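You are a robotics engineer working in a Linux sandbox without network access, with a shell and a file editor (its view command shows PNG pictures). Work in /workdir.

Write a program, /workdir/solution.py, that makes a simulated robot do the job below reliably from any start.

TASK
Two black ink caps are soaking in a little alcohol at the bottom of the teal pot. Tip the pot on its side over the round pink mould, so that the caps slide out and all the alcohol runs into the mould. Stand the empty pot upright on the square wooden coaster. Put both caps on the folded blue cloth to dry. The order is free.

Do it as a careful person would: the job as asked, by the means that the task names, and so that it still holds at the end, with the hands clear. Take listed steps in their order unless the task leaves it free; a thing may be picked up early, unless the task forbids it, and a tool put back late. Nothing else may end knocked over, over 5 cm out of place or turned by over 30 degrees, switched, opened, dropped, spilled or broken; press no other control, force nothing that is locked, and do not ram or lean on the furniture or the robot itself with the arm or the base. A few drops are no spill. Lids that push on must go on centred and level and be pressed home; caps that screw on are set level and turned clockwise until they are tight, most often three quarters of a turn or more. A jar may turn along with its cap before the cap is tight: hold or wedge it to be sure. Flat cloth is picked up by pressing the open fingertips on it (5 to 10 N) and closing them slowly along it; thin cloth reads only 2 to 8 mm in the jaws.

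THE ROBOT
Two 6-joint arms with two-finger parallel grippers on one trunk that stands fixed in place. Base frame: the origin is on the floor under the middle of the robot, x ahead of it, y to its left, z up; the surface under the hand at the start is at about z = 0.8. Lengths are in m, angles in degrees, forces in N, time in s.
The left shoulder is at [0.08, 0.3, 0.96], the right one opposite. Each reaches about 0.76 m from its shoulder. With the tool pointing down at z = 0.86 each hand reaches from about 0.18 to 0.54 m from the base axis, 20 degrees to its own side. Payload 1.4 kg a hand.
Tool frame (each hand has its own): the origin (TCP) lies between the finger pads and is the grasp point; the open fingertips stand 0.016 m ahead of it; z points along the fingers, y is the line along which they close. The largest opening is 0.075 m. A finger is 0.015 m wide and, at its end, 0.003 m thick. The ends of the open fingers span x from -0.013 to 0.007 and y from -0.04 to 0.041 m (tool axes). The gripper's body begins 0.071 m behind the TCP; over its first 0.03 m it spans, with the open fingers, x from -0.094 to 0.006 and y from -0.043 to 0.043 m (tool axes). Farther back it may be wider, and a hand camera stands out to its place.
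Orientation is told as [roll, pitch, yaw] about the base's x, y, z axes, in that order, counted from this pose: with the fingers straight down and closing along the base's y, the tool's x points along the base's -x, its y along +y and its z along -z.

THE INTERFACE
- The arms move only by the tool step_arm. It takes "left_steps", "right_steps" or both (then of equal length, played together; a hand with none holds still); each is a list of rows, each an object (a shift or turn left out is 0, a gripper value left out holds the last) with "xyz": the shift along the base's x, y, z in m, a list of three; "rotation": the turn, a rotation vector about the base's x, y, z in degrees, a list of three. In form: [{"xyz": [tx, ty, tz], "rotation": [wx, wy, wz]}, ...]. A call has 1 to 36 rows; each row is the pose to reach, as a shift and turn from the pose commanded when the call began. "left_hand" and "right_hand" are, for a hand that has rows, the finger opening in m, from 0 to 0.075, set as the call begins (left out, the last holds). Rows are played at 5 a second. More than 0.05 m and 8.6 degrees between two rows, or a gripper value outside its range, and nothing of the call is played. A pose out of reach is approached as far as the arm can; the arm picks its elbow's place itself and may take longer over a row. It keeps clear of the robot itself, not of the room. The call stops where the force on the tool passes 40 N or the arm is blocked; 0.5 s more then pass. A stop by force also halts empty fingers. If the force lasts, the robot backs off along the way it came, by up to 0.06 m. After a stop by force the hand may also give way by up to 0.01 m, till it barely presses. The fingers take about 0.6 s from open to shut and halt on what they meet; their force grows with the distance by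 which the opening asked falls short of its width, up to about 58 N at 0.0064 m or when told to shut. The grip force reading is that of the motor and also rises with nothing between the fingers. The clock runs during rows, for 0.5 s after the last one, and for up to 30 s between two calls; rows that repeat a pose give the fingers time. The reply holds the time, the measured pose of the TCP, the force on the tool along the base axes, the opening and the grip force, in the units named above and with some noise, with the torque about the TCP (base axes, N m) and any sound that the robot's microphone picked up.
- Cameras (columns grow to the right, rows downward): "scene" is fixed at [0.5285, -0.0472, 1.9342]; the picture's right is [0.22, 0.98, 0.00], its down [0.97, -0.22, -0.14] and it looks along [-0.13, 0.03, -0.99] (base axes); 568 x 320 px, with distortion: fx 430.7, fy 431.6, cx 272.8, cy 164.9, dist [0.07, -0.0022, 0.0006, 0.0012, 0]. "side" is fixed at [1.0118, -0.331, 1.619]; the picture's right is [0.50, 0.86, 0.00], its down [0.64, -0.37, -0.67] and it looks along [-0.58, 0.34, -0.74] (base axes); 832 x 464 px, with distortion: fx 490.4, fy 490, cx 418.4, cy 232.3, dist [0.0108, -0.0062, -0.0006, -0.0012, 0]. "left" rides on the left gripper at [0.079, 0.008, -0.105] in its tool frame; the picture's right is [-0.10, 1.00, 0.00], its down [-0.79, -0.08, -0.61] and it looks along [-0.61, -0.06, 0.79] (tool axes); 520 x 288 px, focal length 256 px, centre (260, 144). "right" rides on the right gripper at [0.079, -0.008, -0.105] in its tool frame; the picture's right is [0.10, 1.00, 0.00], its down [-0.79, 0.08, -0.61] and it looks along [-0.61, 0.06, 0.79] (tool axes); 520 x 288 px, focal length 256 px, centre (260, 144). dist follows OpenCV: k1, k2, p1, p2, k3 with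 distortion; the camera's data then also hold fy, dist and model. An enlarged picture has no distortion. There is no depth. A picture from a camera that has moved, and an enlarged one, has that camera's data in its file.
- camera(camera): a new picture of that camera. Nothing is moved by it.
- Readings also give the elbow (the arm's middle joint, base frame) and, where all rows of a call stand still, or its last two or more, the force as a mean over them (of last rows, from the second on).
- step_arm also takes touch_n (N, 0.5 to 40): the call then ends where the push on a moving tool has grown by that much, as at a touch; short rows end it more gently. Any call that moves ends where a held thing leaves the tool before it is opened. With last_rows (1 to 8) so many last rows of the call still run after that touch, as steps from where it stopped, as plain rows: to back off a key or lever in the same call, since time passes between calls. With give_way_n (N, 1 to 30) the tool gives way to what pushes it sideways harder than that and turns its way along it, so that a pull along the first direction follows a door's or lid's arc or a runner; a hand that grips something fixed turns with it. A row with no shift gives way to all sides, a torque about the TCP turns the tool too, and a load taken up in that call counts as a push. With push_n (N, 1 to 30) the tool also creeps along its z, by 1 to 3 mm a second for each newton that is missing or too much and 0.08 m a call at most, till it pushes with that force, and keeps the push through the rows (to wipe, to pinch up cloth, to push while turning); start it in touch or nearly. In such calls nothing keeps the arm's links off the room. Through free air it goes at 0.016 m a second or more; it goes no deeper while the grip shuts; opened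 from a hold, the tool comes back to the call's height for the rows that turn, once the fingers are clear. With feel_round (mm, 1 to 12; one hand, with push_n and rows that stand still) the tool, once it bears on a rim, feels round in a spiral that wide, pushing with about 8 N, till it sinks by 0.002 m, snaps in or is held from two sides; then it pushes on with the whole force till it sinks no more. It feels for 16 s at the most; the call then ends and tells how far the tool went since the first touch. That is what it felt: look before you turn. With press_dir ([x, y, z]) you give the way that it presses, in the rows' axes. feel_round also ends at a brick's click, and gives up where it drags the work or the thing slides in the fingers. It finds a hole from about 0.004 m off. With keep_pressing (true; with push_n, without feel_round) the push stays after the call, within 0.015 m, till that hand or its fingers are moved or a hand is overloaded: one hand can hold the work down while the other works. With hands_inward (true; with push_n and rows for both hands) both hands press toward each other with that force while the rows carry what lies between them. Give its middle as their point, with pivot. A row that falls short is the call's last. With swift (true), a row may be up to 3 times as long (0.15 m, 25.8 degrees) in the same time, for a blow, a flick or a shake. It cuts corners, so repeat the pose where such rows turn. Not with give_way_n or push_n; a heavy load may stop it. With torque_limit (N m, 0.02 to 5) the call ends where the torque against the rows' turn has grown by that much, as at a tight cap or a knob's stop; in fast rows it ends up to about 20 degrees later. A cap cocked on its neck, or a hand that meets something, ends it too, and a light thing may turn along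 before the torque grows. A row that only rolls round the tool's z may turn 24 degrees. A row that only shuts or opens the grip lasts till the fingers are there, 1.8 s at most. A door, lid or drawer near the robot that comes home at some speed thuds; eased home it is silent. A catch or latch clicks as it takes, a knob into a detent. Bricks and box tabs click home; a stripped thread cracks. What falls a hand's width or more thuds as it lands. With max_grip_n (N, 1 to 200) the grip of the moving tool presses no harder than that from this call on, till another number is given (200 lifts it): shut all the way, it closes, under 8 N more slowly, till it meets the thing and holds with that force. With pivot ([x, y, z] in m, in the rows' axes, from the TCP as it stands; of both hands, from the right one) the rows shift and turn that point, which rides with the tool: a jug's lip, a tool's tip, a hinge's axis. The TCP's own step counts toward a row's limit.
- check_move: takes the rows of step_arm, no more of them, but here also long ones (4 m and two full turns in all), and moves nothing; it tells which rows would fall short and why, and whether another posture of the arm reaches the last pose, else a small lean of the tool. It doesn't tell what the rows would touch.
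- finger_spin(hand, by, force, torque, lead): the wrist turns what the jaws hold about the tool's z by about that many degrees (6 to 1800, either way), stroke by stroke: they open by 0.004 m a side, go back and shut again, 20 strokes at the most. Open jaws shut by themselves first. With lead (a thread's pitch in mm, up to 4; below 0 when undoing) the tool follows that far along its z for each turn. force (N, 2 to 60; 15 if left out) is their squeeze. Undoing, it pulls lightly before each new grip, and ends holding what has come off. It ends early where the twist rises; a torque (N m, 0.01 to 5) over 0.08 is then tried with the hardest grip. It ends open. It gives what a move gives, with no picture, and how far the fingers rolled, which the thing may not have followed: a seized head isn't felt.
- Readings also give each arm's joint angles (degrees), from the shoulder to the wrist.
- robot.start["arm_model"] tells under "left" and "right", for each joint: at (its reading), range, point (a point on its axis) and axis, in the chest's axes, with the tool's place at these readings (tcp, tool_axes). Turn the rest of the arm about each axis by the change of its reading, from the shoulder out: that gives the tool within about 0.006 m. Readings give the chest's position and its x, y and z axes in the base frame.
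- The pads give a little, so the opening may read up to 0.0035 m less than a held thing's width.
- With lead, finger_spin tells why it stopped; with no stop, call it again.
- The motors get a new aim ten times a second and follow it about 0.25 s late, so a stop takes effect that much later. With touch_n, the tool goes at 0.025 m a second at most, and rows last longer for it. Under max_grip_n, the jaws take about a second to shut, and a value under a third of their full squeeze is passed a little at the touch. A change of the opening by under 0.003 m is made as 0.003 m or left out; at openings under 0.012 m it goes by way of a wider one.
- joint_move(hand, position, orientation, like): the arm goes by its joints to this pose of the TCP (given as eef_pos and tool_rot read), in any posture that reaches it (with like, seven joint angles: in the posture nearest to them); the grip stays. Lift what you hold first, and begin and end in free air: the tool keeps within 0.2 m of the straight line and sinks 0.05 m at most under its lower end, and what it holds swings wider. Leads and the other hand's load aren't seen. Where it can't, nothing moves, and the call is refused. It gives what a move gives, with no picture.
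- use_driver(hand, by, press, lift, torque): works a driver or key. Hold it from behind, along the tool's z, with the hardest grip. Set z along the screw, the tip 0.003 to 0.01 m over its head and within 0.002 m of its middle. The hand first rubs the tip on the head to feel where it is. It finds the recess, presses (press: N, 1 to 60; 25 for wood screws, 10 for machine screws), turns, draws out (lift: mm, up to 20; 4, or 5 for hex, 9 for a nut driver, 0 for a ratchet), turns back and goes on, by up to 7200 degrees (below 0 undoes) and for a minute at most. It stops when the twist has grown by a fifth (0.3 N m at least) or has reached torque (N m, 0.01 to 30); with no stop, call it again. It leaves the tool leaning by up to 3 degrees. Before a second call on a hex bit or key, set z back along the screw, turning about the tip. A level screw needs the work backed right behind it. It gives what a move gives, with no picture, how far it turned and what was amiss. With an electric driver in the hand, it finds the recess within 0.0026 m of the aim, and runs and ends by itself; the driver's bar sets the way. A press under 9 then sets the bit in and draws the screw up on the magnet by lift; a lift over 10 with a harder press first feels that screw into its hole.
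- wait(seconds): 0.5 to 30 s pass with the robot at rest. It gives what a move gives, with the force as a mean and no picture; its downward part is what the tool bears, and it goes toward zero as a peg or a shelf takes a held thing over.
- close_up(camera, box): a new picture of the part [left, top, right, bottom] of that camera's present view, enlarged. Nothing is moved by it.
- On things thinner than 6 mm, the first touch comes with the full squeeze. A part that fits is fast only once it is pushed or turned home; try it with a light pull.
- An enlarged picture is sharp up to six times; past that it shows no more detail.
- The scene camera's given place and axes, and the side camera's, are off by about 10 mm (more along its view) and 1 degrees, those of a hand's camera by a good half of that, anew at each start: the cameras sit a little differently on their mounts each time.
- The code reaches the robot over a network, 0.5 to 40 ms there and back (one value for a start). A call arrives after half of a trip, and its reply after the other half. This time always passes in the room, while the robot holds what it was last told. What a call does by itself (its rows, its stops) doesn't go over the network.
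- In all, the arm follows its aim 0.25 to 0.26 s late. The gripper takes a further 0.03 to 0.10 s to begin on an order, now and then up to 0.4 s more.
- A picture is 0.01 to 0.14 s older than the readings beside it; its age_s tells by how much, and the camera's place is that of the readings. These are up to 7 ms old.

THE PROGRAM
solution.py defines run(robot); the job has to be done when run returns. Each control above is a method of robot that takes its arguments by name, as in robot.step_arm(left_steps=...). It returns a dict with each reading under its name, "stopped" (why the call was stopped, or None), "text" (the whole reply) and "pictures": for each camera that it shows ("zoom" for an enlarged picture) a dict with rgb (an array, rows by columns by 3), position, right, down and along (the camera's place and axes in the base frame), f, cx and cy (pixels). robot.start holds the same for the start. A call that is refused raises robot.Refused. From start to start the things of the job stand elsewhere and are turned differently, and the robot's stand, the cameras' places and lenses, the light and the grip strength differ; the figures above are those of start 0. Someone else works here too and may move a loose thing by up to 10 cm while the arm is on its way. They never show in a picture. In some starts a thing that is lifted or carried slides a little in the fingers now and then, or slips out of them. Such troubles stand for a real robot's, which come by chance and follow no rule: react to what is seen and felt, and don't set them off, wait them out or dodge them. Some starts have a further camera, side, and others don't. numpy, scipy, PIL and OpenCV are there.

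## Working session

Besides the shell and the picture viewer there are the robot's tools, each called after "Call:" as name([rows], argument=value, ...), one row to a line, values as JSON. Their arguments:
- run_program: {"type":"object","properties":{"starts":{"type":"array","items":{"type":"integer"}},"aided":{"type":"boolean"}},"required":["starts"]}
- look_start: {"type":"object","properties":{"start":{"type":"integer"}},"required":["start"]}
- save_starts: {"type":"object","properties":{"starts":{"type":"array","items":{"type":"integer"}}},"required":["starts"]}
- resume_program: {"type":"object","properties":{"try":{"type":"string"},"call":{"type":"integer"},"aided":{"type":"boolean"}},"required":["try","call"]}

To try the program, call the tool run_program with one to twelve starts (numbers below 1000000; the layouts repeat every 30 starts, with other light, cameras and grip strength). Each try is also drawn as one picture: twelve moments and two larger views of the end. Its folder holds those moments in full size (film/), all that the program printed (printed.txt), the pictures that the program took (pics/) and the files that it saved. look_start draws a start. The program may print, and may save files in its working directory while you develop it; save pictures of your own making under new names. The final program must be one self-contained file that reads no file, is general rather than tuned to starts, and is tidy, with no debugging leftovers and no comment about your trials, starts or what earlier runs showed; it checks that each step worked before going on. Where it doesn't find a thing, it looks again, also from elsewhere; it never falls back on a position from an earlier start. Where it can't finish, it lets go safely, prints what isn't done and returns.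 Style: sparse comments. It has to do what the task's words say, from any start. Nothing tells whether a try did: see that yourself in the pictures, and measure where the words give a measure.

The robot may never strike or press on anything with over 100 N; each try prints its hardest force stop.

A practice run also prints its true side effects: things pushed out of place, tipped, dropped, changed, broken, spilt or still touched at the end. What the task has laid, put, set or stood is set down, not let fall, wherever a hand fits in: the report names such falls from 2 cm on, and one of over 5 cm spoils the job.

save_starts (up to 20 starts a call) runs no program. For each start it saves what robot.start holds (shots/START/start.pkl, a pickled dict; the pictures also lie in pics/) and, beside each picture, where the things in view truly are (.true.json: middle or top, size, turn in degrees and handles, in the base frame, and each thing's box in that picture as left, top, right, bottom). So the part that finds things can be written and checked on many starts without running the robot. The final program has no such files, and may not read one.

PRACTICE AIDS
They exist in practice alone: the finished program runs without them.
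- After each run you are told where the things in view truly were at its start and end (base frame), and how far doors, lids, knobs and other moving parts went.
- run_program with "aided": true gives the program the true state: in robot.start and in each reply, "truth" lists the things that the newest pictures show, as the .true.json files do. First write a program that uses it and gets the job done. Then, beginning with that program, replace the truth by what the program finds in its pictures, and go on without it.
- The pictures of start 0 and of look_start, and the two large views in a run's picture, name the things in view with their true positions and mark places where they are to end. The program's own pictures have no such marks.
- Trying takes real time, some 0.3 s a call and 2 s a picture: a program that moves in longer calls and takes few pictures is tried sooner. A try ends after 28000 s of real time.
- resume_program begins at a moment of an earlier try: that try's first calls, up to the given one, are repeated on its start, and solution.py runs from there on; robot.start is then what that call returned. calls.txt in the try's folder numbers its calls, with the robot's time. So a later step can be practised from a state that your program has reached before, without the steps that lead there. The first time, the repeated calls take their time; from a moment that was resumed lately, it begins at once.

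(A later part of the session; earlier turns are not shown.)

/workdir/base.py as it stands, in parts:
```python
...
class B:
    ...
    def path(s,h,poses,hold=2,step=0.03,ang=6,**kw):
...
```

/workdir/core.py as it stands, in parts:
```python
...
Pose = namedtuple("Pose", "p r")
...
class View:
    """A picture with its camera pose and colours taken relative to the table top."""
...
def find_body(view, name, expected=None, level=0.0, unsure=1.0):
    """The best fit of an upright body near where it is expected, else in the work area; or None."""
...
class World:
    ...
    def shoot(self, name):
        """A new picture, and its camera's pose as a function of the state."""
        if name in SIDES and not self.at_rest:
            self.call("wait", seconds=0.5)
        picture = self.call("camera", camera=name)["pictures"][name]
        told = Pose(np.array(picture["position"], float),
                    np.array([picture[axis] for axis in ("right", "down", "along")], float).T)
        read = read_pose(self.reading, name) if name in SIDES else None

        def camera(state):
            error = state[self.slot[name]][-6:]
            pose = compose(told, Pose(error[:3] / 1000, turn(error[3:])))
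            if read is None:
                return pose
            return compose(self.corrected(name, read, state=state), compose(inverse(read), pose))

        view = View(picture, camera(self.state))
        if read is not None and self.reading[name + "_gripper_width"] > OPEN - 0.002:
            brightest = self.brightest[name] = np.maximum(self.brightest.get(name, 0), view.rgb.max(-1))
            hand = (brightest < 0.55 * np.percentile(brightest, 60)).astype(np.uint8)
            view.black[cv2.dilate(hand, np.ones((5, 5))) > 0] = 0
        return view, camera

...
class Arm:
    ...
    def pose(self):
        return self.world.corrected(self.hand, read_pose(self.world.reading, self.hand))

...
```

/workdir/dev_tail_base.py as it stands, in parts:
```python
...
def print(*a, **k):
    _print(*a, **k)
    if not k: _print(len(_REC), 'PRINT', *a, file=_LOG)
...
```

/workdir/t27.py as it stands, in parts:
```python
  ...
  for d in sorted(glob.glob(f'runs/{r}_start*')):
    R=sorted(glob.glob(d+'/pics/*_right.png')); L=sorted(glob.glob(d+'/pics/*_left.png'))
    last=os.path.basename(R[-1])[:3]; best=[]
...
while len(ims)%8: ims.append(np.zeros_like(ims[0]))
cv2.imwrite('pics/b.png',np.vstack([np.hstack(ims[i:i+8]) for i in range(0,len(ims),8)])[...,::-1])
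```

View /workdir/pics/c.png

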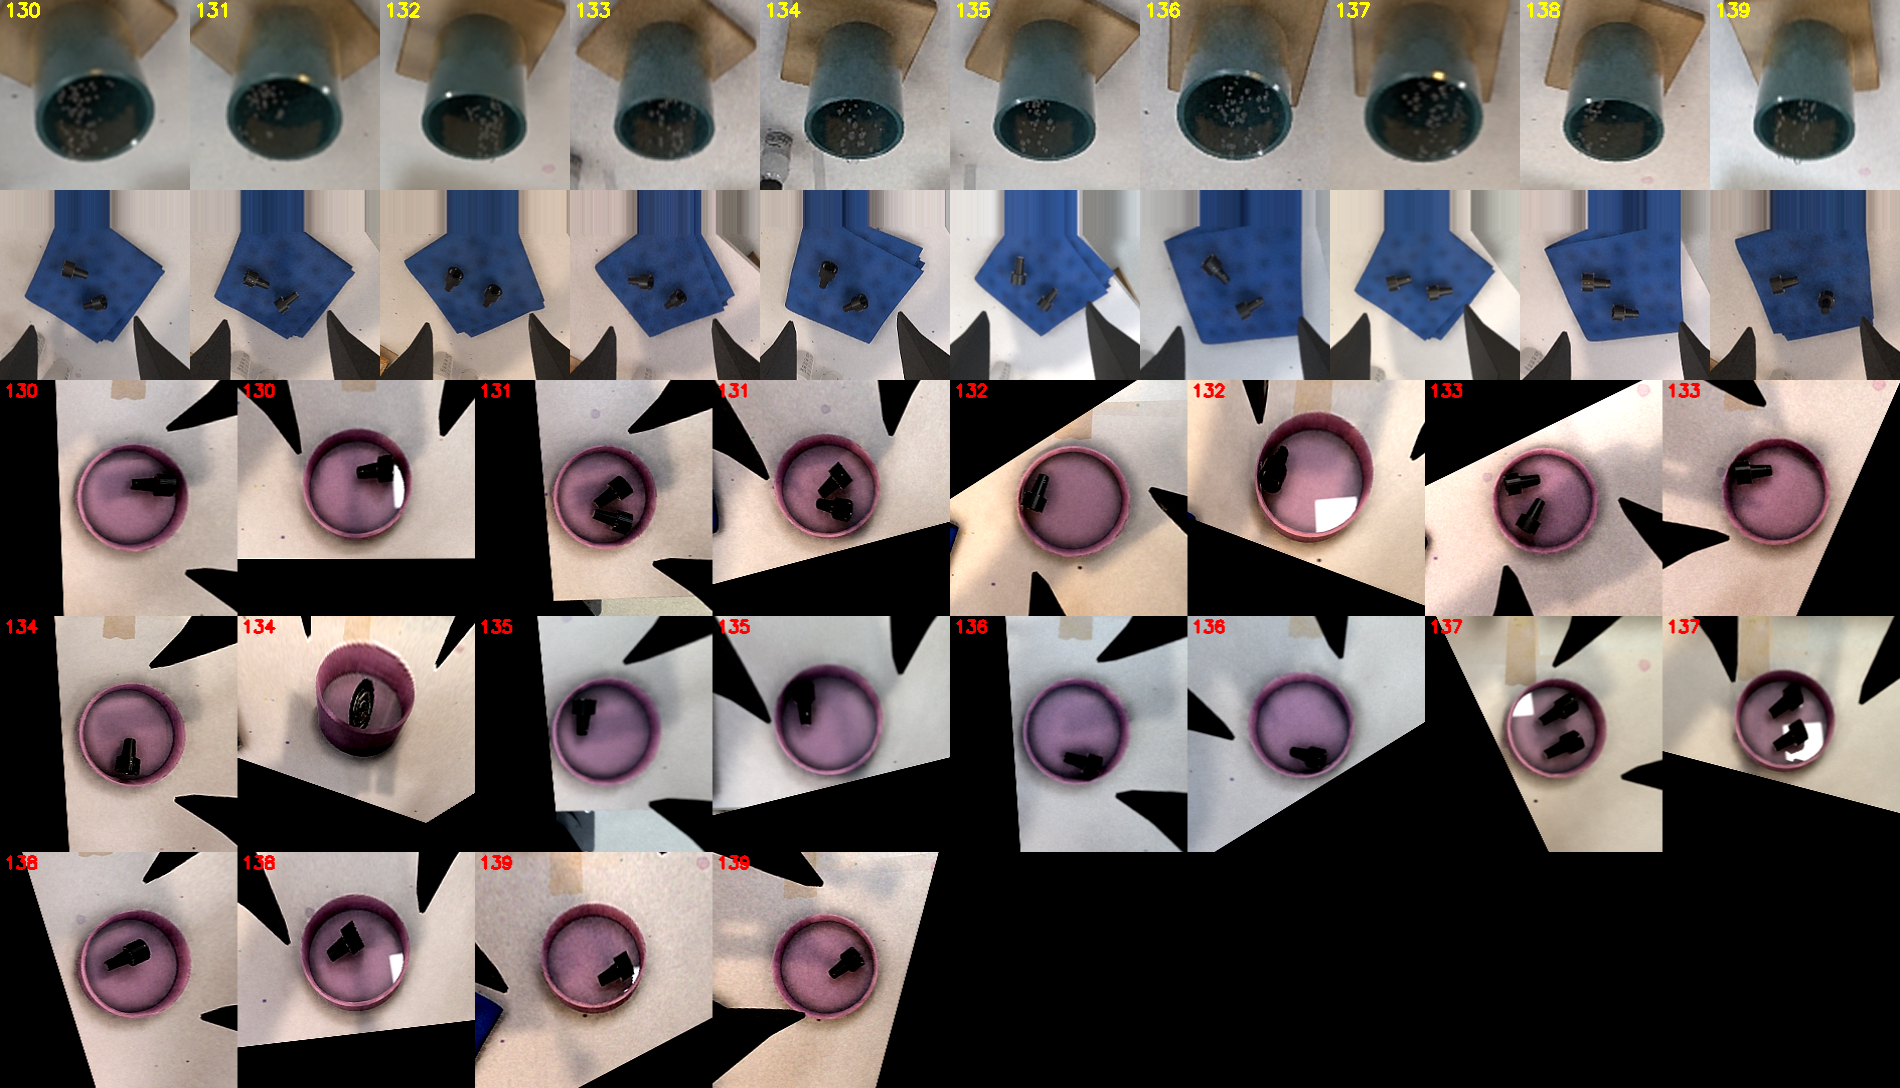

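Call:
run_program(starts=[140,141,142,143,144,145,146,147,148,149])

```text
start 140: the program ran to its end; ended at 390 s after 258 calls; force stops 0; side effects: none; picture: runs/031_start140/film.png
truly, at the start (base frame, m): tool pot middle [0.48, -0.05, 0.837], turned -90.0 degrees; coaster mould middle [0.513, 0.081, 0.807], turned 3.0 degrees; wooden coaster middle [0.476, -0.178, 0.806], turned -132.0 degrees; folded cleaning cloth middle [0.413, 0.332, 0.81], turned 137.0 degrees; ink bottle cap middle [0.48, -0.037, 0.821], turned -90.0 degrees; ink bottle cap middle [0.615, -0.346, 0.873], turned -86.0 degrees; white ink bottle middle [0.615, -0.346, 0.843], turned -86.0 degrees; mixing cup middle [0.615, 0.37, 0.833], turned -94.0 degrees; ink bottle cap middle [0.611, -0.401, 0.873], turned -71.0 degrees; teal ink bottle middle [0.611, -0.401, 0.843], turned -71.0 degrees; ink bottle cap middle [0.611, -0.458, 0.873], turned -70.0 degrees; blue ink bottle middle [0.611, -0.458, 0.843], turned -70.0 degrees; mixing cup middle [0.625, 0.455, 0.833], turned -108.0 degrees; ink bottle cap middle [0.613, -0.519, 0.873], turned -89.0 degrees; purple ink bottle middle [0.613, -0.519, 0.843], turned -89.0 degrees; red ink bottle middle [0.697, -0.373, 0.843], turned -89.0 degrees
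truly, at the end (base frame, m): tool pot middle [0.482, -0.173, 0.849], turned -107.0 degrees; coaster mould middle [0.513, 0.081, 0.807], turned 3.0 degrees; wooden coaster middle [0.476, -0.178, 0.806], turned -132.0 degrees; ink bottle cap middle [0.423, 0.299, 0.829], turned 105.0 degrees; folded cleaning cloth middle [0.413, 0.332, 0.81], turned 137.0 degrees; ink bottle cap middle [0.402, 0.349, 0.829], turned 82.0 degrees; ink bottle cap middle [0.611, -0.458, 0.873], turned -70.0 degrees; ink bottle cap middle [0.611, -0.401, 0.873], turned -71.0 degrees; ink bottle cap middle [0.613, -0.519, 0.873], turned -89.0 degrees; blue ink bottle middle [0.611, -0.458, 0.843], turned -70.0 degrees; teal ink bottle middle [0.611, -0.401, 0.843], turned -71.0 degrees; ink bottle cap middle [0.615, -0.346, 0.873], turned -86.0 degrees; ink bottle cap middle [0.612, -0.576, 0.873], turned -106.0 degrees; purple ink bottle middle [0.613, -0.519, 0.843], turned -89.0 degrees; white ink bottle middle [0.615, -0.346, 0.843], turned -86.0 degrees; pink ink bottle middle [0.612, -0.576, 0.843], turned -106.0 degrees
truly, parts that move: drive socket turns from 0 (shut) to 360 (open) degrees: 0 at the start, 0 to 0 on the way, 0 at the end; turner switch turns from -12 (shut) to 12 (open) degrees: -12 at the start, -12 to -12 on the way, -12 at the end
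Done.

start 141: the program ran to its end; ended at 461 s after 291 calls; force stops 0; side effects: none; picture: runs/031_start141/film.png
truly, at the start (base frame, m): tool pot middle [0.48, -0.05, 0.837], turned -90.0 degrees; coaster mould middle [0.397, 0.059, 0.807], turned -78.0 degrees; wooden coaster middle [0.498, -0.166, 0.806], turned -35.0 degrees; ink bottle cap middle [0.48, -0.063, 0.821], turned -90.0 degrees; folded cleaning cloth middle [0.429, 0.319, 0.81], turned -84.0 degrees; ink bottle cap middle [0.48, -0.037, 0.821], turned -90.0 degrees; ink bottle cap middle [0.615, -0.346, 0.873], turned -86.0 degrees; white ink bottle middle [0.615, -0.346, 0.843], turned -86.0 degrees; mixing cup middle [0.615, 0.37, 0.833], turned -94.0 degrees; ink bottle cap middle [0.611, -0.401, 0.873], turned -71.0 degrees; teal ink bottle middle [0.611, -0.401, 0.843], turned -71.0 degrees; ink bottle cap middle [0.611, -0.458, 0.873], turned -70.0 degrees; blue ink bottle middle [0.611, -0.458, 0.843], turned -70.0 degrees; mixing cup middle [0.625, 0.455, 0.833], turned -108.0 degrees; ink bottle cap middle [0.613, -0.519, 0.873], turned -89.0 degrees; red ink bottle middle [0.697, -0.373, 0.843], turned -89.0 degrees
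truly, at the end (base frame, m): tool pot middle [0.501, -0.167, 0.849], turned -103.0 degrees; coaster mould middle [0.395, 0.059, 0.807], turned -79.0 degrees; wooden coaster middle [0.498, -0.166, 0.806], turned -35.0 degrees; ink bottle cap middle [0.426, 0.342, 0.829], turned -65.0 degrees; folded cleaning cloth middle [0.429, 0.319, 0.81], turned -84.0 degrees; ink bottle cap middle [0.418, 0.285, 0.829], turned 26.0 degrees; ink bottle cap middle [0.611, -0.458, 0.873], turned -70.0 degrees; ink bottle cap middle [0.611, -0.401, 0.873], turned -71.0 degrees; ink bottle cap middle [0.613, -0.519, 0.873], turned -89.0 degrees; blue ink bottle middle [0.611, -0.458, 0.843], turned -70.0 degrees; teal ink bottle middle [0.611, -0.401, 0.843], turned -71.0 degrees; ink bottle cap middle [0.615, -0.346, 0.873], turned -86.0 degrees; ink bottle cap middle [0.612, -0.576, 0.873], turned -106.0 degrees; purple ink bottle middle [0.613, -0.519, 0.843], turned -89.0 degrees; white ink bottle middle [0.615, -0.346, 0.843], turned -86.0 degrees; mixing cup middle [0.615, 0.37, 0.833], turned -94.0 degrees
truly, parts that move: drive socket turns from 0 (shut) to 360 (open) degrees: 0 at the start, 0 to 0 on the way, 0 at the end; turner switch turns from -12 (shut) to 12 (open) degrees: -12 at the start, -12 to -12 on the way, -12 at the end
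Setback: something slipped out of the left hand.
Done.

start 142: the program ran to its end; ended at 396 s after 262 calls; force stops 0; side effects: none; picture: runs/031_start142/film.png
truly, at the start (base frame, m): tool pot middle [0.48, -0.05, 0.837], turned -90.0 degrees; coaster mould middle [0.411, 0.068, 0.807], turned 112.0 degrees; wooden coaster middle [0.412, -0.222, 0.806], turned 29.0 degrees; ink bottle cap middle [0.48, -0.063, 0.821], turned -90.0 degrees; folded cleaning cloth middle [0.414, 0.399, 0.81], turned -15.0 degrees; ink bottle cap middle [0.48, -0.037, 0.821], turned -90.0 degrees; ink bottle cap middle [0.615, -0.346, 0.873], turned -86.0 degrees; white ink bottle middle [0.615, -0.346, 0.843], turned -86.0 degrees; ink bottle cap middle [0.611, -0.401, 0.873], turned -71.0 degrees; mixing cup middle [0.615, 0.37, 0.833], turned -94.0 degrees; teal ink bottle middle [0.611, -0.401, 0.843], turned -71.0 degrees; ink bottle cap middle [0.611, -0.458, 0.873], turned -70.0 degrees; blue ink bottle middle [0.611, -0.458, 0.843], turned -70.0 degrees; mixing cup middle [0.625, 0.455, 0.833], turned -108.0 degrees; ink bottle cap middle [0.613, -0.519, 0.873], turned -89.0 degrees; red ink bottle middle [0.697, -0.373, 0.843], turned -89.0 degrees
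truly, at the end (base frame, m): tool pot middle [0.419, -0.224, 0.849], turned -78.0 degrees; coaster mould middle [0.411, 0.068, 0.807], turned 112.0 degrees; wooden coaster middle [0.412, -0.222, 0.806], turned 29.0 degrees; ink bottle cap middle [0.418, 0.366, 0.829], turned 54.0 degrees; folded cleaning cloth middle [0.414, 0.399, 0.81], turned -15.0 degrees; ink bottle cap middle [0.417, 0.417, 0.829], turned -85.0 degrees; ink bottle cap middle [0.611, -0.458, 0.873], turned -70.0 degrees; ink bottle cap middle [0.611, -0.401, 0.873], turned -71.0 degrees; ink bottle cap middle [0.613, -0.519, 0.873], turned -89.0 degrees; blue ink bottle middle [0.611, -0.458, 0.843], turned -70.0 degrees; ink bottle cap middle [0.615, -0.346, 0.873], turned -86.0 degrees; teal ink bottle middle [0.611, -0.401, 0.843], turned -71.0 degrees; purple ink bottle middle [0.613, -0.519, 0.843], turned -89.0 degrees; ink bottle cap middle [0.612, -0.576, 0.873], turned -106.0 degrees; white ink bottle middle [0.615, -0.346, 0.843], turned -86.0 degrees; pink ink bottle middle [0.612, -0.576, 0.843], turned -106.0 degrees
truly, parts that move: drive socket turns from 0 (shut) to 360 (open) degrees: 0 at the start, 0 to 0 on the way, 0 at the end; turner switch turns from -12 (shut) to 12 (open) degrees: -12 at the start, -12 to -12 on the way, -12 at the end
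Done.

start 143: the program ran to its end; ended at 459 s after 293 calls; force stops 0; side effects: none; picture: runs/031_start143/film.png
truly, at the start (base frame, m): tool pot middle [0.53, -0.1, 0.837], turned -90.0 degrees; coaster mould middle [0.425, 0.021, 0.807], turned -168.0 degrees; wooden coaster middle [0.501, -0.282, 0.806], turned -137.0 degrees; ink bottle cap middle [0.53, -0.113, 0.821], turned -90.0 degrees; folded cleaning cloth middle [0.48, 0.259, 0.81], turned 81.0 degrees; ink bottle cap middle [0.53, -0.087, 0.821], turned -90.0 degrees; mixing cup middle [0.665, 0.32, 0.833], turned -94.0 degrees; ink bottle cap middle [0.665, -0.396, 0.873], turned -86.0 degrees; white ink bottle middle [0.665, -0.396, 0.843], turned -86.0 degrees; mixing cup middle [0.675, 0.405, 0.833], turned -108.0 degrees; ink bottle cap middle [0.661, -0.451, 0.873], turned -71.0 degrees; teal ink bottle middle [0.661, -0.451, 0.843], turned -71.0 degrees; ink bottle cap middle [0.661, -0.508, 0.873], turned -70.0 degrees; blue ink bottle middle [0.661, -0.508, 0.843], turned -70.0 degrees; red ink bottle middle [0.747, -0.423, 0.843], turned -89.0 degrees; ink bottle cap middle [0.663, -0.569, 0.873], turned -89.0 degrees
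truly, at the end (base frame, m): tool pot middle [0.505, -0.282, 0.849], turned -103.0 degrees; coaster mould middle [0.425, 0.021, 0.807], turned -168.0 degrees; wooden coaster middle [0.501, -0.282, 0.806], turned -137.0 degrees; ink bottle cap middle [0.484, 0.283, 0.837], turned -117.0 degrees; folded cleaning cloth middle [0.48, 0.259, 0.81], turned 81.0 degrees; ink bottle cap middle [0.464, 0.227, 0.829], turned -26.0 degrees; ink bottle cap middle [0.661, -0.451, 0.873], turned -71.0 degrees; ink bottle cap middle [0.661, -0.508, 0.873], turned -70.0 degrees; ink bottle cap middle [0.665, -0.396, 0.873], turned -86.0 degrees; teal ink bottle middle [0.661, -0.451, 0.843], turned -71.0 degrees; blue ink bottle middle [0.661, -0.508, 0.843], turned -70.0 degrees; ink bottle cap middle [0.663, -0.569, 0.873], turned -89.0 degrees; white ink bottle middle [0.665, -0.396, 0.843], turned -86.0 degrees; mixing cup middle [0.675, 0.405, 0.833], turned -108.0 degrees; purple ink bottle middle [0.663, -0.569, 0.843], turned -89.0 degrees; ink bottle cap middle [0.662, -0.626, 0.873], turned -106.0 degrees
truly, parts that move: drive socket turns from 0 (shut) to 360 (open) degrees: 0 at the start, 0 to 0 on the way, 0 at the end; turner switch turns from -12 (shut) to 12 (open) degrees: -12 at the start, -12 to -12 on the way, -12 at the end
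Setback: something slipped out of the right hand.
Done.

start 144: the program ran to its end; ended at 398 s after 260 calls; force stops 0; side effects: none; picture: runs/031_start144/film.png
truly, at the start (base frame, m): tool pot middle [0.48, -0.1, 0.837], turned -90.0 degrees; coaster mould middle [0.481, 0.014, 0.807], turned 96.0 degrees; wooden coaster middle [0.409, -0.234, 0.806], turned 93.0 degrees; ink bottle cap middle [0.48, -0.113, 0.821], turned -90.0 degrees; folded cleaning cloth middle [0.435, 0.227, 0.81], turned 125.0 degrees; ink bottle cap middle [0.48, -0.087, 0.821], turned -90.0 degrees; mixing cup middle [0.615, 0.32, 0.833], turned -94.0 degrees; ink bottle cap middle [0.615, -0.396, 0.873], turned -86.0 degrees; white ink bottle middle [0.615, -0.396, 0.843], turned -86.0 degrees; mixing cup middle [0.625, 0.405, 0.833], turned -108.0 degrees; ink bottle cap middle [0.611, -0.451, 0.873], turned -71.0 degrees; teal ink bottle middle [0.611, -0.451, 0.843], turned -71.0 degrees; ink bottle cap middle [0.611, -0.508, 0.873], turned -70.0 degrees; blue ink bottle middle [0.611, -0.508, 0.843], turned -70.0 degrees; red ink bottle middle [0.697, -0.423, 0.843], turned -89.0 degrees; ink bottle cap middle [0.613, -0.569, 0.873], turned -89.0 degrees
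truly, at the end (base frame, m): tool pot middle [0.41, -0.231, 0.849], turned -126.0 degrees; coaster mould middle [0.481, 0.014, 0.807], turned 96.0 degrees; wooden coaster middle [0.409, -0.234, 0.806], turned 93.0 degrees; ink bottle cap middle [0.439, 0.193, 0.829], turned -131.0 degrees; folded cleaning cloth middle [0.435, 0.227, 0.81], turned 125.0 degrees; ink bottle cap middle [0.439, 0.253, 0.829], turned -174.0 degrees; mixing cup middle [0.625, 0.405, 0.833], turned -108.0 degrees; ink bottle cap middle [0.611, -0.451, 0.873], turned -71.0 degrees; ink bottle cap middle [0.611, -0.508, 0.873], turned -70.0 degrees; mixing cup middle [0.615, 0.32, 0.833], turned -94.0 degrees; ink bottle cap middle [0.615, -0.396, 0.873], turned -86.0 degrees; teal ink bottle middle [0.611, -0.451, 0.843], turned -71.0 degrees; sponge middle [0.62, 0.56, 0.816]; blue ink bottle middle [0.611, -0.508, 0.843], turned -70.0 degrees; ink bottle cap middle [0.613, -0.569, 0.873], turned -89.0 degrees; white ink bottle middle [0.615, -0.396, 0.843], turned -86.0 degrees
truly, parts that move: drive socket turns from 0 (shut) to 360 (open) degrees: 0 at the start, 0 to 0 on the way, 0 at the end; turner switch turns from -12 (shut) to 12 (open) degrees: -12 at the start, -12 to -12 on the way, -12 at the end
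Done.

start 145: the program ran to its end; ended at 391 s after 254 calls; force stops 0; side effects: none; picture: runs/031_start145/film.png
truly, at the start (base frame, m): tool pot middle [0.43, -0.05, 0.837], turned -90.0 degrees; coaster mould middle [0.372, 0.083, 0.807], turned 81.0 degrees; wooden coaster middle [0.407, -0.166, 0.806], turned -74.0 degrees; folded cleaning cloth middle [0.342, 0.338, 0.81], turned 90.0 degrees; ink bottle cap middle [0.43, -0.037, 0.821], turned -90.0 degrees; ink bottle cap middle [0.565, -0.346, 0.873], turned -86.0 degrees; white ink bottle middle [0.565, -0.346, 0.843], turned -86.0 degrees; mixing cup middle [0.565, 0.37, 0.833], turned -94.0 degrees; blue ink bottle middle [0.561, -0.458, 0.843], turned -70.0 degrees; mixing cup middle [0.575, 0.455, 0.833], turned -108.0 degrees; red ink bottle middle [0.647, -0.373, 0.843], turned -89.0 degrees; ink bottle cap middle [0.563, -0.519, 0.873], turned -89.0 degrees; purple ink bottle middle [0.563, -0.519, 0.843], turned -89.0 degrees; ink bottle cap middle [0.646, -0.429, 0.873], turned -69.0 degrees; orange ink bottle middle [0.646, -0.429, 0.843], turned -69.0 degrees; yellow ink bottle middle [0.646, -0.479, 0.843], turned -91.0 degrees
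truly, at the end (base frame, m): tool pot middle [0.411, -0.168, 0.849], turned -123.0 degrees; coaster mould middle [0.372, 0.083, 0.807], turned 81.0 degrees; wooden coaster middle [0.407, -0.166, 0.806], turned -74.0 degrees; ink bottle cap middle [0.34, 0.363, 0.829], turned 97.0 degrees; folded cleaning cloth middle [0.342, 0.338, 0.81], turned 90.0 degrees; ink bottle cap middle [0.346, 0.305, 0.829], turned -93.0 degrees; ink bottle cap middle [0.561, -0.458, 0.873], turned -70.0 degrees; ink bottle cap middle [0.561, -0.401, 0.873], turned -71.0 degrees; mixing cup middle [0.565, 0.37, 0.833], turned -94.0 degrees; mixing cup middle [0.575, 0.455, 0.833], turned -108.0 degrees; ink bottle cap middle [0.563, -0.519, 0.873], turned -89.0 degrees; blue ink bottle middle [0.561, -0.458, 0.843], turned -70.0 degrees; teal ink bottle middle [0.561, -0.401, 0.843], turned -71.0 degrees; ink bottle cap middle [0.565, -0.346, 0.873], turned -86.0 degrees; ink bottle cap middle [0.562, -0.576, 0.873], turned -106.0 degrees; purple ink bottle middle [0.563, -0.519, 0.843], turned -89.0 degrees
truly, parts that move: drive socket turns from 0 (shut) to 360 (open) degrees: 0 at the start, 0 to 0 on the way, 0 at the end; turner switch turns from -12 (shut) to 12 (open) degrees: -12 at the start, -12 to -12 on the way, -12 at the end
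Done.

start 146: the program ran to its end; ended at 441 s after 279 calls; force stops 0; side effects: none; picture: runs/031_start146/film.png
truly, at the start (base frame, m): tool pot middle [0.48, -0.05, 0.837], turned -90.0 degrees; coaster mould middle [0.395, 0.104, 0.807], turned 62.0 degrees; wooden coaster middle [0.392, -0.193, 0.806], turned -149.0 degrees; folded cleaning cloth middle [0.379, 0.292, 0.81], turned 82.0 degrees; ink bottle cap middle [0.48, -0.037, 0.821], turned -90.0 degrees; ink bottle cap middle [0.615, -0.346, 0.873], turned -86.0 degrees; white ink bottle middle [0.615, -0.346, 0.843], turned -86.0 degrees; mixing cup middle [0.615, 0.37, 0.833], turned -94.0 degrees; ink bottle cap middle [0.611, -0.401, 0.873], turned -71.0 degrees; teal ink bottle middle [0.611, -0.401, 0.843], turned -71.0 degrees; mixing cup middle [0.625, 0.455, 0.833], turned -108.0 degrees; purple ink bottle middle [0.613, -0.519, 0.843], turned -89.0 degrees; red ink bottle middle [0.697, -0.373, 0.843], turned -89.0 degrees; ink bottle cap middle [0.696, -0.429, 0.873], turned -69.0 degrees; orange ink bottle middle [0.696, -0.429, 0.843], turned -69.0 degrees; ink bottle cap middle [0.612, -0.576, 0.873], turned -106.0 degrees
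truly, at the end (base frame, m): tool pot middle [0.396, -0.19, 0.849], turned -126.0 degrees; coaster mould middle [0.395, 0.104, 0.807], turned 62.0 degrees; wooden coaster middle [0.392, -0.193, 0.806], turned -149.0 degrees; ink bottle cap middle [0.388, 0.259, 0.829], turned -114.0 degrees; folded cleaning cloth middle [0.379, 0.292, 0.81], turned 82.0 degrees; ink bottle cap middle [0.382, 0.314, 0.829], turned 75.0 degrees; ink bottle cap middle [0.611, -0.458, 0.873], turned -70.0 degrees; ink bottle cap middle [0.611, -0.401, 0.873], turned -71.0 degrees; mixing cup middle [0.615, 0.37, 0.833], turned -94.0 degrees; mixing cup middle [0.625, 0.455, 0.833], turned -108.0 degrees; ink bottle cap middle [0.613, -0.519, 0.873], turned -89.0 degrees; blue ink bottle middle [0.611, -0.458, 0.843], turned -70.0 degrees; teal ink bottle middle [0.611, -0.401, 0.843], turned -71.0 degrees; ink bottle cap middle [0.615, -0.346, 0.873], turned -86.0 degrees; ink bottle cap middle [0.612, -0.576, 0.873], turned -106.0 degrees; purple ink bottle middle [0.613, -0.519, 0.843], turned -89.0 degrees
truly, parts that move: drive socket turns from 0 (shut) to 360 (open) degrees: 0 at the start, 0 to 0 on the way, 0 at the end; turner switch turns from -12 (shut) to 12 (open) degrees: -12 at the start, -12 to -12 on the way, -12 at the end
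Setback: something slipped out of the left hand.
Done.

start 147: the program ran to its end; ended at 400 s after 255 calls; force stops 0; side effects: none; picture: runs/031_start147/film.png
truly, at the start (base frame, m): tool pot middle [0.43, -0.05, 0.837], turned -90.0 degrees; coaster mould middle [0.479, 0.091, 0.807], turned -176.0 degrees; wooden coaster middle [0.456, -0.195, 0.806], turned 23.0 degrees; ink bottle cap middle [0.43, -0.063, 0.821], turned -90.0 degrees; folded cleaning cloth middle [0.417, 0.284, 0.81], turned -177.0 degrees; ink bottle cap middle [0.43, -0.037, 0.821], turned -90.0 degrees; ink bottle cap middle [0.565, -0.346, 0.873], turned -86.0 degrees; white ink bottle middle [0.565, -0.346, 0.843], turned -86.0 degrees; mixing cup middle [0.565, 0.37, 0.833], turned -94.0 degrees; ink bottle cap middle [0.561, -0.401, 0.873], turned -71.0 degrees; teal ink bottle middle [0.561, -0.401, 0.843], turned -71.0 degrees; ink bottle cap middle [0.561, -0.458, 0.873], turned -70.0 degrees; blue ink bottle middle [0.561, -0.458, 0.843], turned -70.0 degrees; mixing cup middle [0.575, 0.455, 0.833], turned -108.0 degrees; red ink bottle middle [0.647, -0.373, 0.843], turned -89.0 degrees; ink bottle cap middle [0.563, -0.519, 0.873], turned -89.0 degrees
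truly, at the end (base frame, m): tool pot middle [0.457, -0.195, 0.849], turned -101.0 degrees; coaster mould middle [0.479, 0.091, 0.807], turned -177.0 degrees; wooden coaster middle [0.456, -0.195, 0.806], turned 23.0 degrees; ink bottle cap middle [0.407, 0.304, 0.829], turned -97.0 degrees; folded cleaning cloth middle [0.417, 0.284, 0.81], turned -177.0 degrees; ink bottle cap middle [0.431, 0.25, 0.829], turned -79.0 degrees; ink bottle cap middle [0.561, -0.458, 0.873], turned -70.0 degrees; ink bottle cap middle [0.561, -0.401, 0.873], turned -71.0 degrees; mixing cup middle [0.565, 0.37, 0.833], turned -94.0 degrees; ink bottle cap middle [0.563, -0.519, 0.873], turned -89.0 degrees; mixing cup middle [0.575, 0.455, 0.833], turned -108.0 degrees; blue ink bottle middle [0.561, -0.458, 0.843], turned -70.0 degrees; teal ink bottle middle [0.561, -0.401, 0.843], turned -71.0 degrees; ink bottle cap middle [0.562, -0.576, 0.873], turned -106.0 degrees; ink bottle cap middle [0.565, -0.346, 0.873], turned -86.0 degrees; purple ink bottle middle [0.563, -0.519, 0.843], turned -89.0 degrees
truly, parts that move: drive socket turns from 0 (shut) to 360 (open) degrees: 0 at the start, 0 to 0 on the way, 0 at the end; turner switch turns from -12 (shut) to 12 (open) degrees: -12 at the start, -12 to -12 on the way, -12 at the end
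Done.

start 148: the program ran to its end; ended at 614 s after 357 calls; force stops 0; side effects: coaster mould was pushed out of place; picture: runs/031_start148/film.png
truly, at the start (base frame, m): tool pot middle [0.53, -0.1, 0.837], turned -90.0 degrees; coaster mould middle [0.522, 0.025, 0.807], turned -52.0 degrees; wooden coaster middle [0.525, -0.274, 0.806], turned 3.0 degrees; ink bottle cap middle [0.53, -0.113, 0.821], turned -90.0 degrees; folded cleaning cloth middle [0.476, 0.294, 0.81], turned 161.0 degrees; ink bottle cap middle [0.53, -0.087, 0.821], turned -90.0 degrees; mixing cup middle [0.665, 0.32, 0.833], turned -94.0 degrees; ink bottle cap middle [0.665, -0.396, 0.873], turned -86.0 degrees; white ink bottle middle [0.665, -0.396, 0.843], turned -86.0 degrees; mixing cup middle [0.675, 0.405, 0.833], turned -108.0 degrees; ink bottle cap middle [0.661, -0.451, 0.873], turned -71.0 degrees; teal ink bottle middle [0.661, -0.451, 0.843], turned -71.0 degrees; ink bottle cap middle [0.661, -0.508, 0.873], turned -70.0 degrees; blue ink bottle middle [0.661, -0.508, 0.843], turned -70.0 degrees; red ink bottle middle [0.747, -0.423, 0.843], turned -89.0 degrees; ink bottle cap middle [0.663, -0.569, 0.873], turned -89.0 degrees
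truly, at the end (base frame, m): tool pot middle [0.525, -0.276, 0.849], turned -108.0 degrees; coaster mould middle [0.506, -0.024, 0.807], turned -96.0 degrees; wooden coaster middle [0.525, -0.274, 0.806], turned 3.0 degrees; ink bottle cap middle [0.485, 0.312, 0.829], turned -109.0 degrees; folded cleaning cloth middle [0.476, 0.294, 0.81], turned 161.0 degrees; ink bottle cap middle [0.475, 0.261, 0.829], turned -157.0 degrees; ink bottle cap middle [0.661, -0.451, 0.873], turned -71.0 degrees; ink bottle cap middle [0.661, -0.508, 0.873], turned -70.0 degrees; ink bottle cap middle [0.665, -0.396, 0.873], turned -86.0 degrees; mixing cup middle [0.675, 0.405, 0.833], turned -108.0 degrees; teal ink bottle middle [0.661, -0.451, 0.843], turned -71.0 degrees; mixing cup middle [0.665, 0.32, 0.833], turned -94.0 degrees; blue ink bottle middle [0.661, -0.508, 0.843], turned -70.0 degrees; ink bottle cap middle [0.663, -0.569, 0.873], turned -89.0 degrees; white ink bottle middle [0.665, -0.396, 0.843], turned -86.0 degrees; sponge middle [0.67, 0.56, 0.816]
truly, parts that move: drive socket turns from 0 (shut) to 360 (open) degrees: 0 at the start, 0 to 0 on the way, 0 at the end; turner switch turns from -12 (shut) to 12 (open) degrees: -12 at the start, -12 to -12 on the way, -12 at the end
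Setback: stopped in row 5 (left hand): the held thing left the tool; the commanded pose is now the measured one.
Setback: the fingers did not get a good hold of the cap.
Setback: the fingers did not get a good hold of the cap.
Done.

start 149: the program ran to its end; ended at 387 s after 257 calls; force stops 0; side effects: none; picture: runs/031_start149/film.png
truly, at the start (base frame, m): tool pot middle [0.43, -0.05, 0.837], turned -90.0 degrees; coaster mould middle [0.367, 0.068, 0.807], turned 2.0 degrees; wooden coaster middle [0.408, -0.28, 0.806], turned -125.0 degrees; folded cleaning cloth middle [0.366, 0.352, 0.81], turned 18.0 degrees; ink bottle cap middle [0.565, -0.346, 0.873], turned -86.0 degrees; white ink bottle middle [0.565, -0.346, 0.843], turned -86.0 degrees; mixing cup middle [0.565, 0.37, 0.833], turned -94.0 degrees; ink bottle cap middle [0.561, -0.401, 0.873], turned -71.0 degrees; teal ink bottle middle [0.561, -0.401, 0.843], turned -71.0 degrees; ink bottle cap middle [0.561, -0.458, 0.873], turned -70.0 degrees; blue ink bottle middle [0.561, -0.458, 0.843], turned -70.0 degrees; mixing cup middle [0.575, 0.455, 0.833], turned -108.0 degrees; red ink bottle middle [0.647, -0.373, 0.843], turned -89.0 degrees; ink bottle cap middle [0.563, -0.519, 0.873], turned -89.0 degrees; purple ink bottle middle [0.563, -0.519, 0.843], turned -89.0 degrees; ink bottle cap middle [0.646, -0.429, 0.873], turned -69.0 degrees
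truly, at the end (base frame, m): tool pot middle [0.414, -0.278, 0.849], turned -149.0 degrees; coaster mould middle [0.366, 0.069, 0.807], turned 2.0 degrees; wooden coaster middle [0.408, -0.28, 0.806], turned -125.0 degrees; ink bottle cap middle [0.355, 0.323, 0.829], turned 84.0 degrees; folded cleaning cloth middle [0.366, 0.352, 0.81], turned 18.0 degrees; ink bottle cap middle [0.369, 0.38, 0.829], turned 59.0 degrees; ink bottle cap middle [0.561, -0.458, 0.873], turned -70.0 degrees; ink bottle cap middle [0.561, -0.401, 0.873], turned -71.0 degrees; ink bottle cap middle [0.563, -0.519, 0.873], turned -89.0 degrees; blue ink bottle middle [0.561, -0.458, 0.843], turned -70.0 degrees; teal ink bottle middle [0.561, -0.401, 0.843], turned -71.0 degrees; ink bottle cap middle [0.565, -0.346, 0.873], turned -86.0 degrees; mixing cup middle [0.565, 0.37, 0.833], turned -94.0 degrees; mixing cup middle [0.575, 0.455, 0.833], turned -108.0 degrees; ink bottle cap middle [0.562, -0.576, 0.873], turned -106.0 degrees; purple ink bottle middle [0.563, -0.519, 0.843], turned -89.0 degrees
truly, parts that move: drive socket turns from 0 (shut) to 360 (open) degrees: 0 at the start, 0 to 0 on the way, 0 at the end; turner switch turns from -12 (shut) to 12 (open) degrees: -12 at the start, -12 to -12 on the way, -12 at the end
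Done.
```

```bash
cd /workdir && python3 - <<'E'
import glob,json,os,cv2,numpy as np
from core import *
d='runs/031_start148'
def load(f):
    j=json.load(open(f[:-4]+'.json')); j['rgb']=cv2.imread(f)[...,::-1].copy()
    return View(j,Pose(np.array(j['position']),np.array([j['right'],j['down'],j['along']]).T))
last=os.path.basename(sorted(glob.glob(d+'/pics/*_right.png'))[-1])[:3]
ims=[]
for f in sorted(glob.glob(d+'/pics/*.png')):
    b=os.path.basename(f)
    if b[:3]<last: continue
    if 'scene' in b:
        v=load(f); fit=find_body(v,'mould'); print(b, None if fit is None else (fit.pose.p[:2].round(3), round(fit.cover,2)))
    if 'left' in b:
        im=cv2.resize(cv2.imread(f),(312,173),interpolation=cv2.INTER_AREA); im=np.clip(im*1.2,0,255).astype(np.uint8)
        cv2.putText(im,b[:3],(4,16),0,0.6,(0,255,255),2); ims.append(im)
while len(ims)%6: ims.append(np.zeros_like(ims[0]))
cv2.imwrite('pics/b.png',np.vstack([np.hstack(ims[i:i+6]) for i in range(0,len(ims),6)]))
E
sed -n 1060,1200p solution.py; sed -n '/def stray_caps/,/def check_all/p' solution.py
```

```text
217_scene.png (array([0.507, 0.003]), 0.84)
269_scene.png (array([ 0.503, -0.002]), 0.86)
306_scene.png (array([ 0.5  , -0.009]), 0.89)
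339_scene.png (array([ 0.491, -0.044]), 0.92)
377_scene.png (array([ 0.489, -0.052]), 0.85)
397_scene.png (array([ 0.49 , -0.051]), 0.91)
        return (arm.strain(poses) + arm.strain(shifted(poses, -HOVER * poses.r[..., 2]))
                + penalty(world.headroom(poses, HAND_BODY), 0.01, 0.003) + 10 * world.venture(poses, HAND_BODY))

    def best_pick(self, cap, others, turns=PICKS):
        world, pose = self.world, cap_pose(cap)
        axis, floor = pose.r[:, 2], TABLE + world.floor(pose.p)
        picks = []
        for place, width, lengthwise, handicap in CAP_HOLDS:
            if lengthwise and abs(axis[2]) > 0.6:
                continue
            slant = np.degrees(np.arcsin(abs(turns[..., 1] @ unit(axis * [1, 1, not lengthwise])).clip(0, 1)))
            slant = 90 - slant if lengthwise else slant
            usable = slant <= max(26, slant.min())
            r, slant = turns[usable], slant[usable]
            opening = width + 0.013
            wide, shut = finger_points(opening), finger_points(width)
            way = np.vstack([wide, shut, wide[wide[:, 2] == TIP_AHEAD] - UP * 0.008])
            for aside in np.linspace(-0.005, 0.005, 5):
                poses = Pose(pose.p + place * axis - r @ (PAD + [aside, 0, 0]), r)
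                raised = np.maximum(floor + 0.003 - TABLE - lowest(poses, wide), 0)
                poses = shifted(poses, -(raised / -r[:, 2, 2])[:, None] * r[..., 2])
                room = self.room(apply(poses, way), others)
                if width < CAP_R + NOZZLE_R:
                    room = np.minimum(room, distances_to_cap(apply(poses, shut), cap)[0].min(-1) + 0.002)
                cost = (handicap + np.square(slant / 10) + np.square(aside / 0.003) + np.square(raised / 0.0025)
                        + np.square(r[:, 2, 1] / 0.2) + np.square(r[:, 2, 0] / 0.5) + penalty(room, 0.005, 0.0012)
                        + self.awkwardness(poses))
                for earlier in self.tried:
                    if gap(earlier.p, pose.p) < 0.025:
                        cost += 12 * np.exp(4 * ((r * earlier.r).sum((1, 2)) - 3))
                i = cost.argmin()
                picks.append(Pick(cost[i], room[i], pick(poses, i), opening))
        return min(picks, key=lambda p: p.cost)

    def hover_over(self, pose, cap, others):
        """Look at the caps from just over the grasp; gives them as they are seen from there."""
        arm = self.arm
        hover = shifted(pose, -HOVER * pose.r[:, 2])
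        arm.travel(hover)
        arm.settle(hover, 0.003)
        view = self.world.look(arm.hand)[0]
        finder = CapFinder([view], cap[:3], 0.05)
        # One picture tells nothing along its line of sight, so the caps are only shifted across it.
        across = np.linalg.svd([cap[:3] - view.camera.p])[2][1:] @ np.eye(3, 5) * 0.002
        others = [finder.refine(other, [cap], across) for other in others]
        seen = finder.refine(cap, others, across)
        if finder.quality(seen, others) < 0.35 or np.linalg.norm(seen - cap) > 0.01:
            raise Setback("the cap is not where it was")
        return seen, others

    def take(self, caps, laid):
        """Pick up the cap that is easier to get at; gives it as it lay, or None if it had to be freed first."""
        arm = self.arm
        choices = [(cap, [other for other in caps + laid if 0 < gap(other, cap) < 0.08]) for cap in caps]
        chosen, (cap, others) = min(((self.best_pick(*c), c) for c in choices), key=lambda p: p[0].cost)
        if chosen.room < 0.001 and self.world.inset("mould", cap[:3]) > 0:
            return self.rake(cap, others)
        cap, others = self.hover_over(chosen.pose, cap, others)
        chosen = self.best_pick(cap, others, about("z", np.arange(-6, 7, 3.0)) @ chosen.pose.r)
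        self.tried.append(chosen.pose)
        self.descend(chosen.pose, chosen.opening)
        if not arm.grip(CAP_FORCE, CAP_WIDTHS):
            arm.fingers(chosen.opening)
            raise Setback("the fingers did not get a good hold of the cap")
        self.tried.pop()
        return cap

    def descend(self, pose, opening):
        arm = self.arm
        arm.fingers(opening)
        arm.creep(pose, step=0.006, within=0.0015, tries=3, give=GIVE)
        if not arm.near(pose, 0.009):
            raise Setback("something is in the hand's way")

    def rake(self, cap, others):
        """Draw a cap off the rim with one of the open fingers."""
        arm, opening = self.arm, 0.04

        def stroke(lying, turns):
            pose = cap_pose(lying)
            skirt = pose.p + CAP_HOLDS[0][0] * pose.r[:, 2]
            inward = unit(np.r_[self.world.place("mould") - skirt[:2], 0])
            poses = Pose(skirt + 0.005 * inward - turns @ PAD, turns)
            lift = MOULD_H + 0.003 - lowest(poses, finger_points(opening))
            poses = shifted(poses, lift[:, None] * UP)
            cost = arm.strain(poses) + np.square(turns[:, 2, 1] / 0.12) - 20 * abs(turns[..., 1] @ inward)
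            return pick(poses, cost.argmin()), inward

        pose, _ = stroke(cap, PICKS)
        pose, inward = stroke(self.hover_over(pose, cap, others)[0], pose.r[None])
        self.descend(pose, opening)
        arm.creep(shifted(pose, 0.022 * inward), step=0.005, within=0.003)
        arm.withdraw()

    def lay(self, cap, laid):
        """Carry the held cap low over to the cloth and set it down there, away from one that lies there."""
        world, arm = self.world, self.arm
        start = arm.pose
        rise = CLOTH_H - max(lowest(cap_pose(cap), np.vstack(CAP_PARTS)), world.floor(cap[:3]))

        def goal():
            middle = world.place("cloth")
            x, y, yaws = grid(*[np.linspace(-0.033, 0.033, 7)] * 2, np.arange(-180, 180, 6.0))
            spots, r = middle + np.stack([x, y], 1), about("z", yaws)
            poses = Pose(np.column_stack([spots, 0 * x + cap[2] + rise]) + r @ (start.p - cap[:3]), r @ start.r)
            wish = middle + unit(middle - cap[:2]) * (-0.026 if laid else 0.026)
            cost = np.square((spots - wish) / 0.02).sum(1) + self.awkwardness(poses)
            cost += np.square((arm.joints(poses) - arm.joints(start)) / 60).sum(1)
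            cost += penalty(self.room(apply(poses, finger_points(0.045)), laid), 0.01, 0.003)
            way = np.linspace(spots, spots - 0.12 * unit(spots - cap[:2]), 9)
            for other in laid:
                cost += penalty(np.linalg.norm(way - other[:2], axis=-1).min(0), 0.045, 0.005)
            return pick(poses, cost.argmin())

        above = UP * 0.018
        arm.creep(shifted(start, UP * rise + above), step=0.012, within=0.004)
        for _ in range(3):
            aimed, pose = world.place("cloth"), goal()
            arm.glide(shifted(pose, above))
            self.watch("cloth")
            if gap(aimed, world.place("cloth")) < 0.015:
                break
        arm.creep(pose, step=0.006, tries=2, give=GIVE)
        self.let_go()

    def let_go(self):
        arm = self.arm
        if arm.holding:
            height = lowest(arm.pose, FINGERTIPS) - self.world.floor(arm.pose.p)
            if height > 0.022:
                arm.creep(shifted(arm.pose, (0.018 - height) * UP))
            arm.fingers(min(arm.width + 0.014, OPEN))
        arm.withdraw()


# ---------------------------------------------------------------- the job

SEARCH_SPOTS = [(0.45, 0.05), (0.45, -0.25), (0.42, 0.3), (0.55, -0.1), (0.55, 0.18), (0.33, -0.1), (0.33, 0.18)]


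class Job:
    def stray_caps(self, spots):
        """Look around the spots for a cap that fell or rolled away."""
        def loose(*where):
            return [cap for cap in self.cap_hand.find(*where) if all(gap(cap, laid) > 0.012 for laid in self.laid)]

        for spot in spots:
            for cap in loose(spot, 0.13, 0.33):
                caps = loose(cap[:2], 0.045)
                if caps:
                    return caps
        return []

    def count_laid(self):
        self.laid = self.cap_hand.find("cloth", CLOTH_SIDE / 2, 0.28, on_cloth=True)
        return len(self.laid)

    def move_cap(self):
        world, hand, caps = self.world, self.cap_hand, []
        self.use("left")
        if self.lost_at and world.inset("cloth", self.lost_at[0]) > -0.08:
            if self.count_laid() == 2:
                return
            caps = self.stray_caps(self.lost_at)
        caps = caps or hand.find("mould", MOULD_R)
        if not caps:
            if self.count_laid() == 2:
                return
            mould, cloth = world.place("mould"), world.place("cloth")
            around = [mould + 0.13 * np.array(way) for way in ((0, -1), (-1, 0), (1, 0))]
            caps = self.stray_caps(self.lost_at + [(mould + cloth) / 2, mould, cloth] + around)
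        if caps:
            cap = hand.take(caps, self.laid)
            if cap is not None:
                hand.lay(cap, self.laid)
                self.lost_at = []
                self.count_laid()
        elif self.pours < 3:
            self.emptied = False
        else:
            raise Setback("a cap is not to be found")

    def check_all(self):
```

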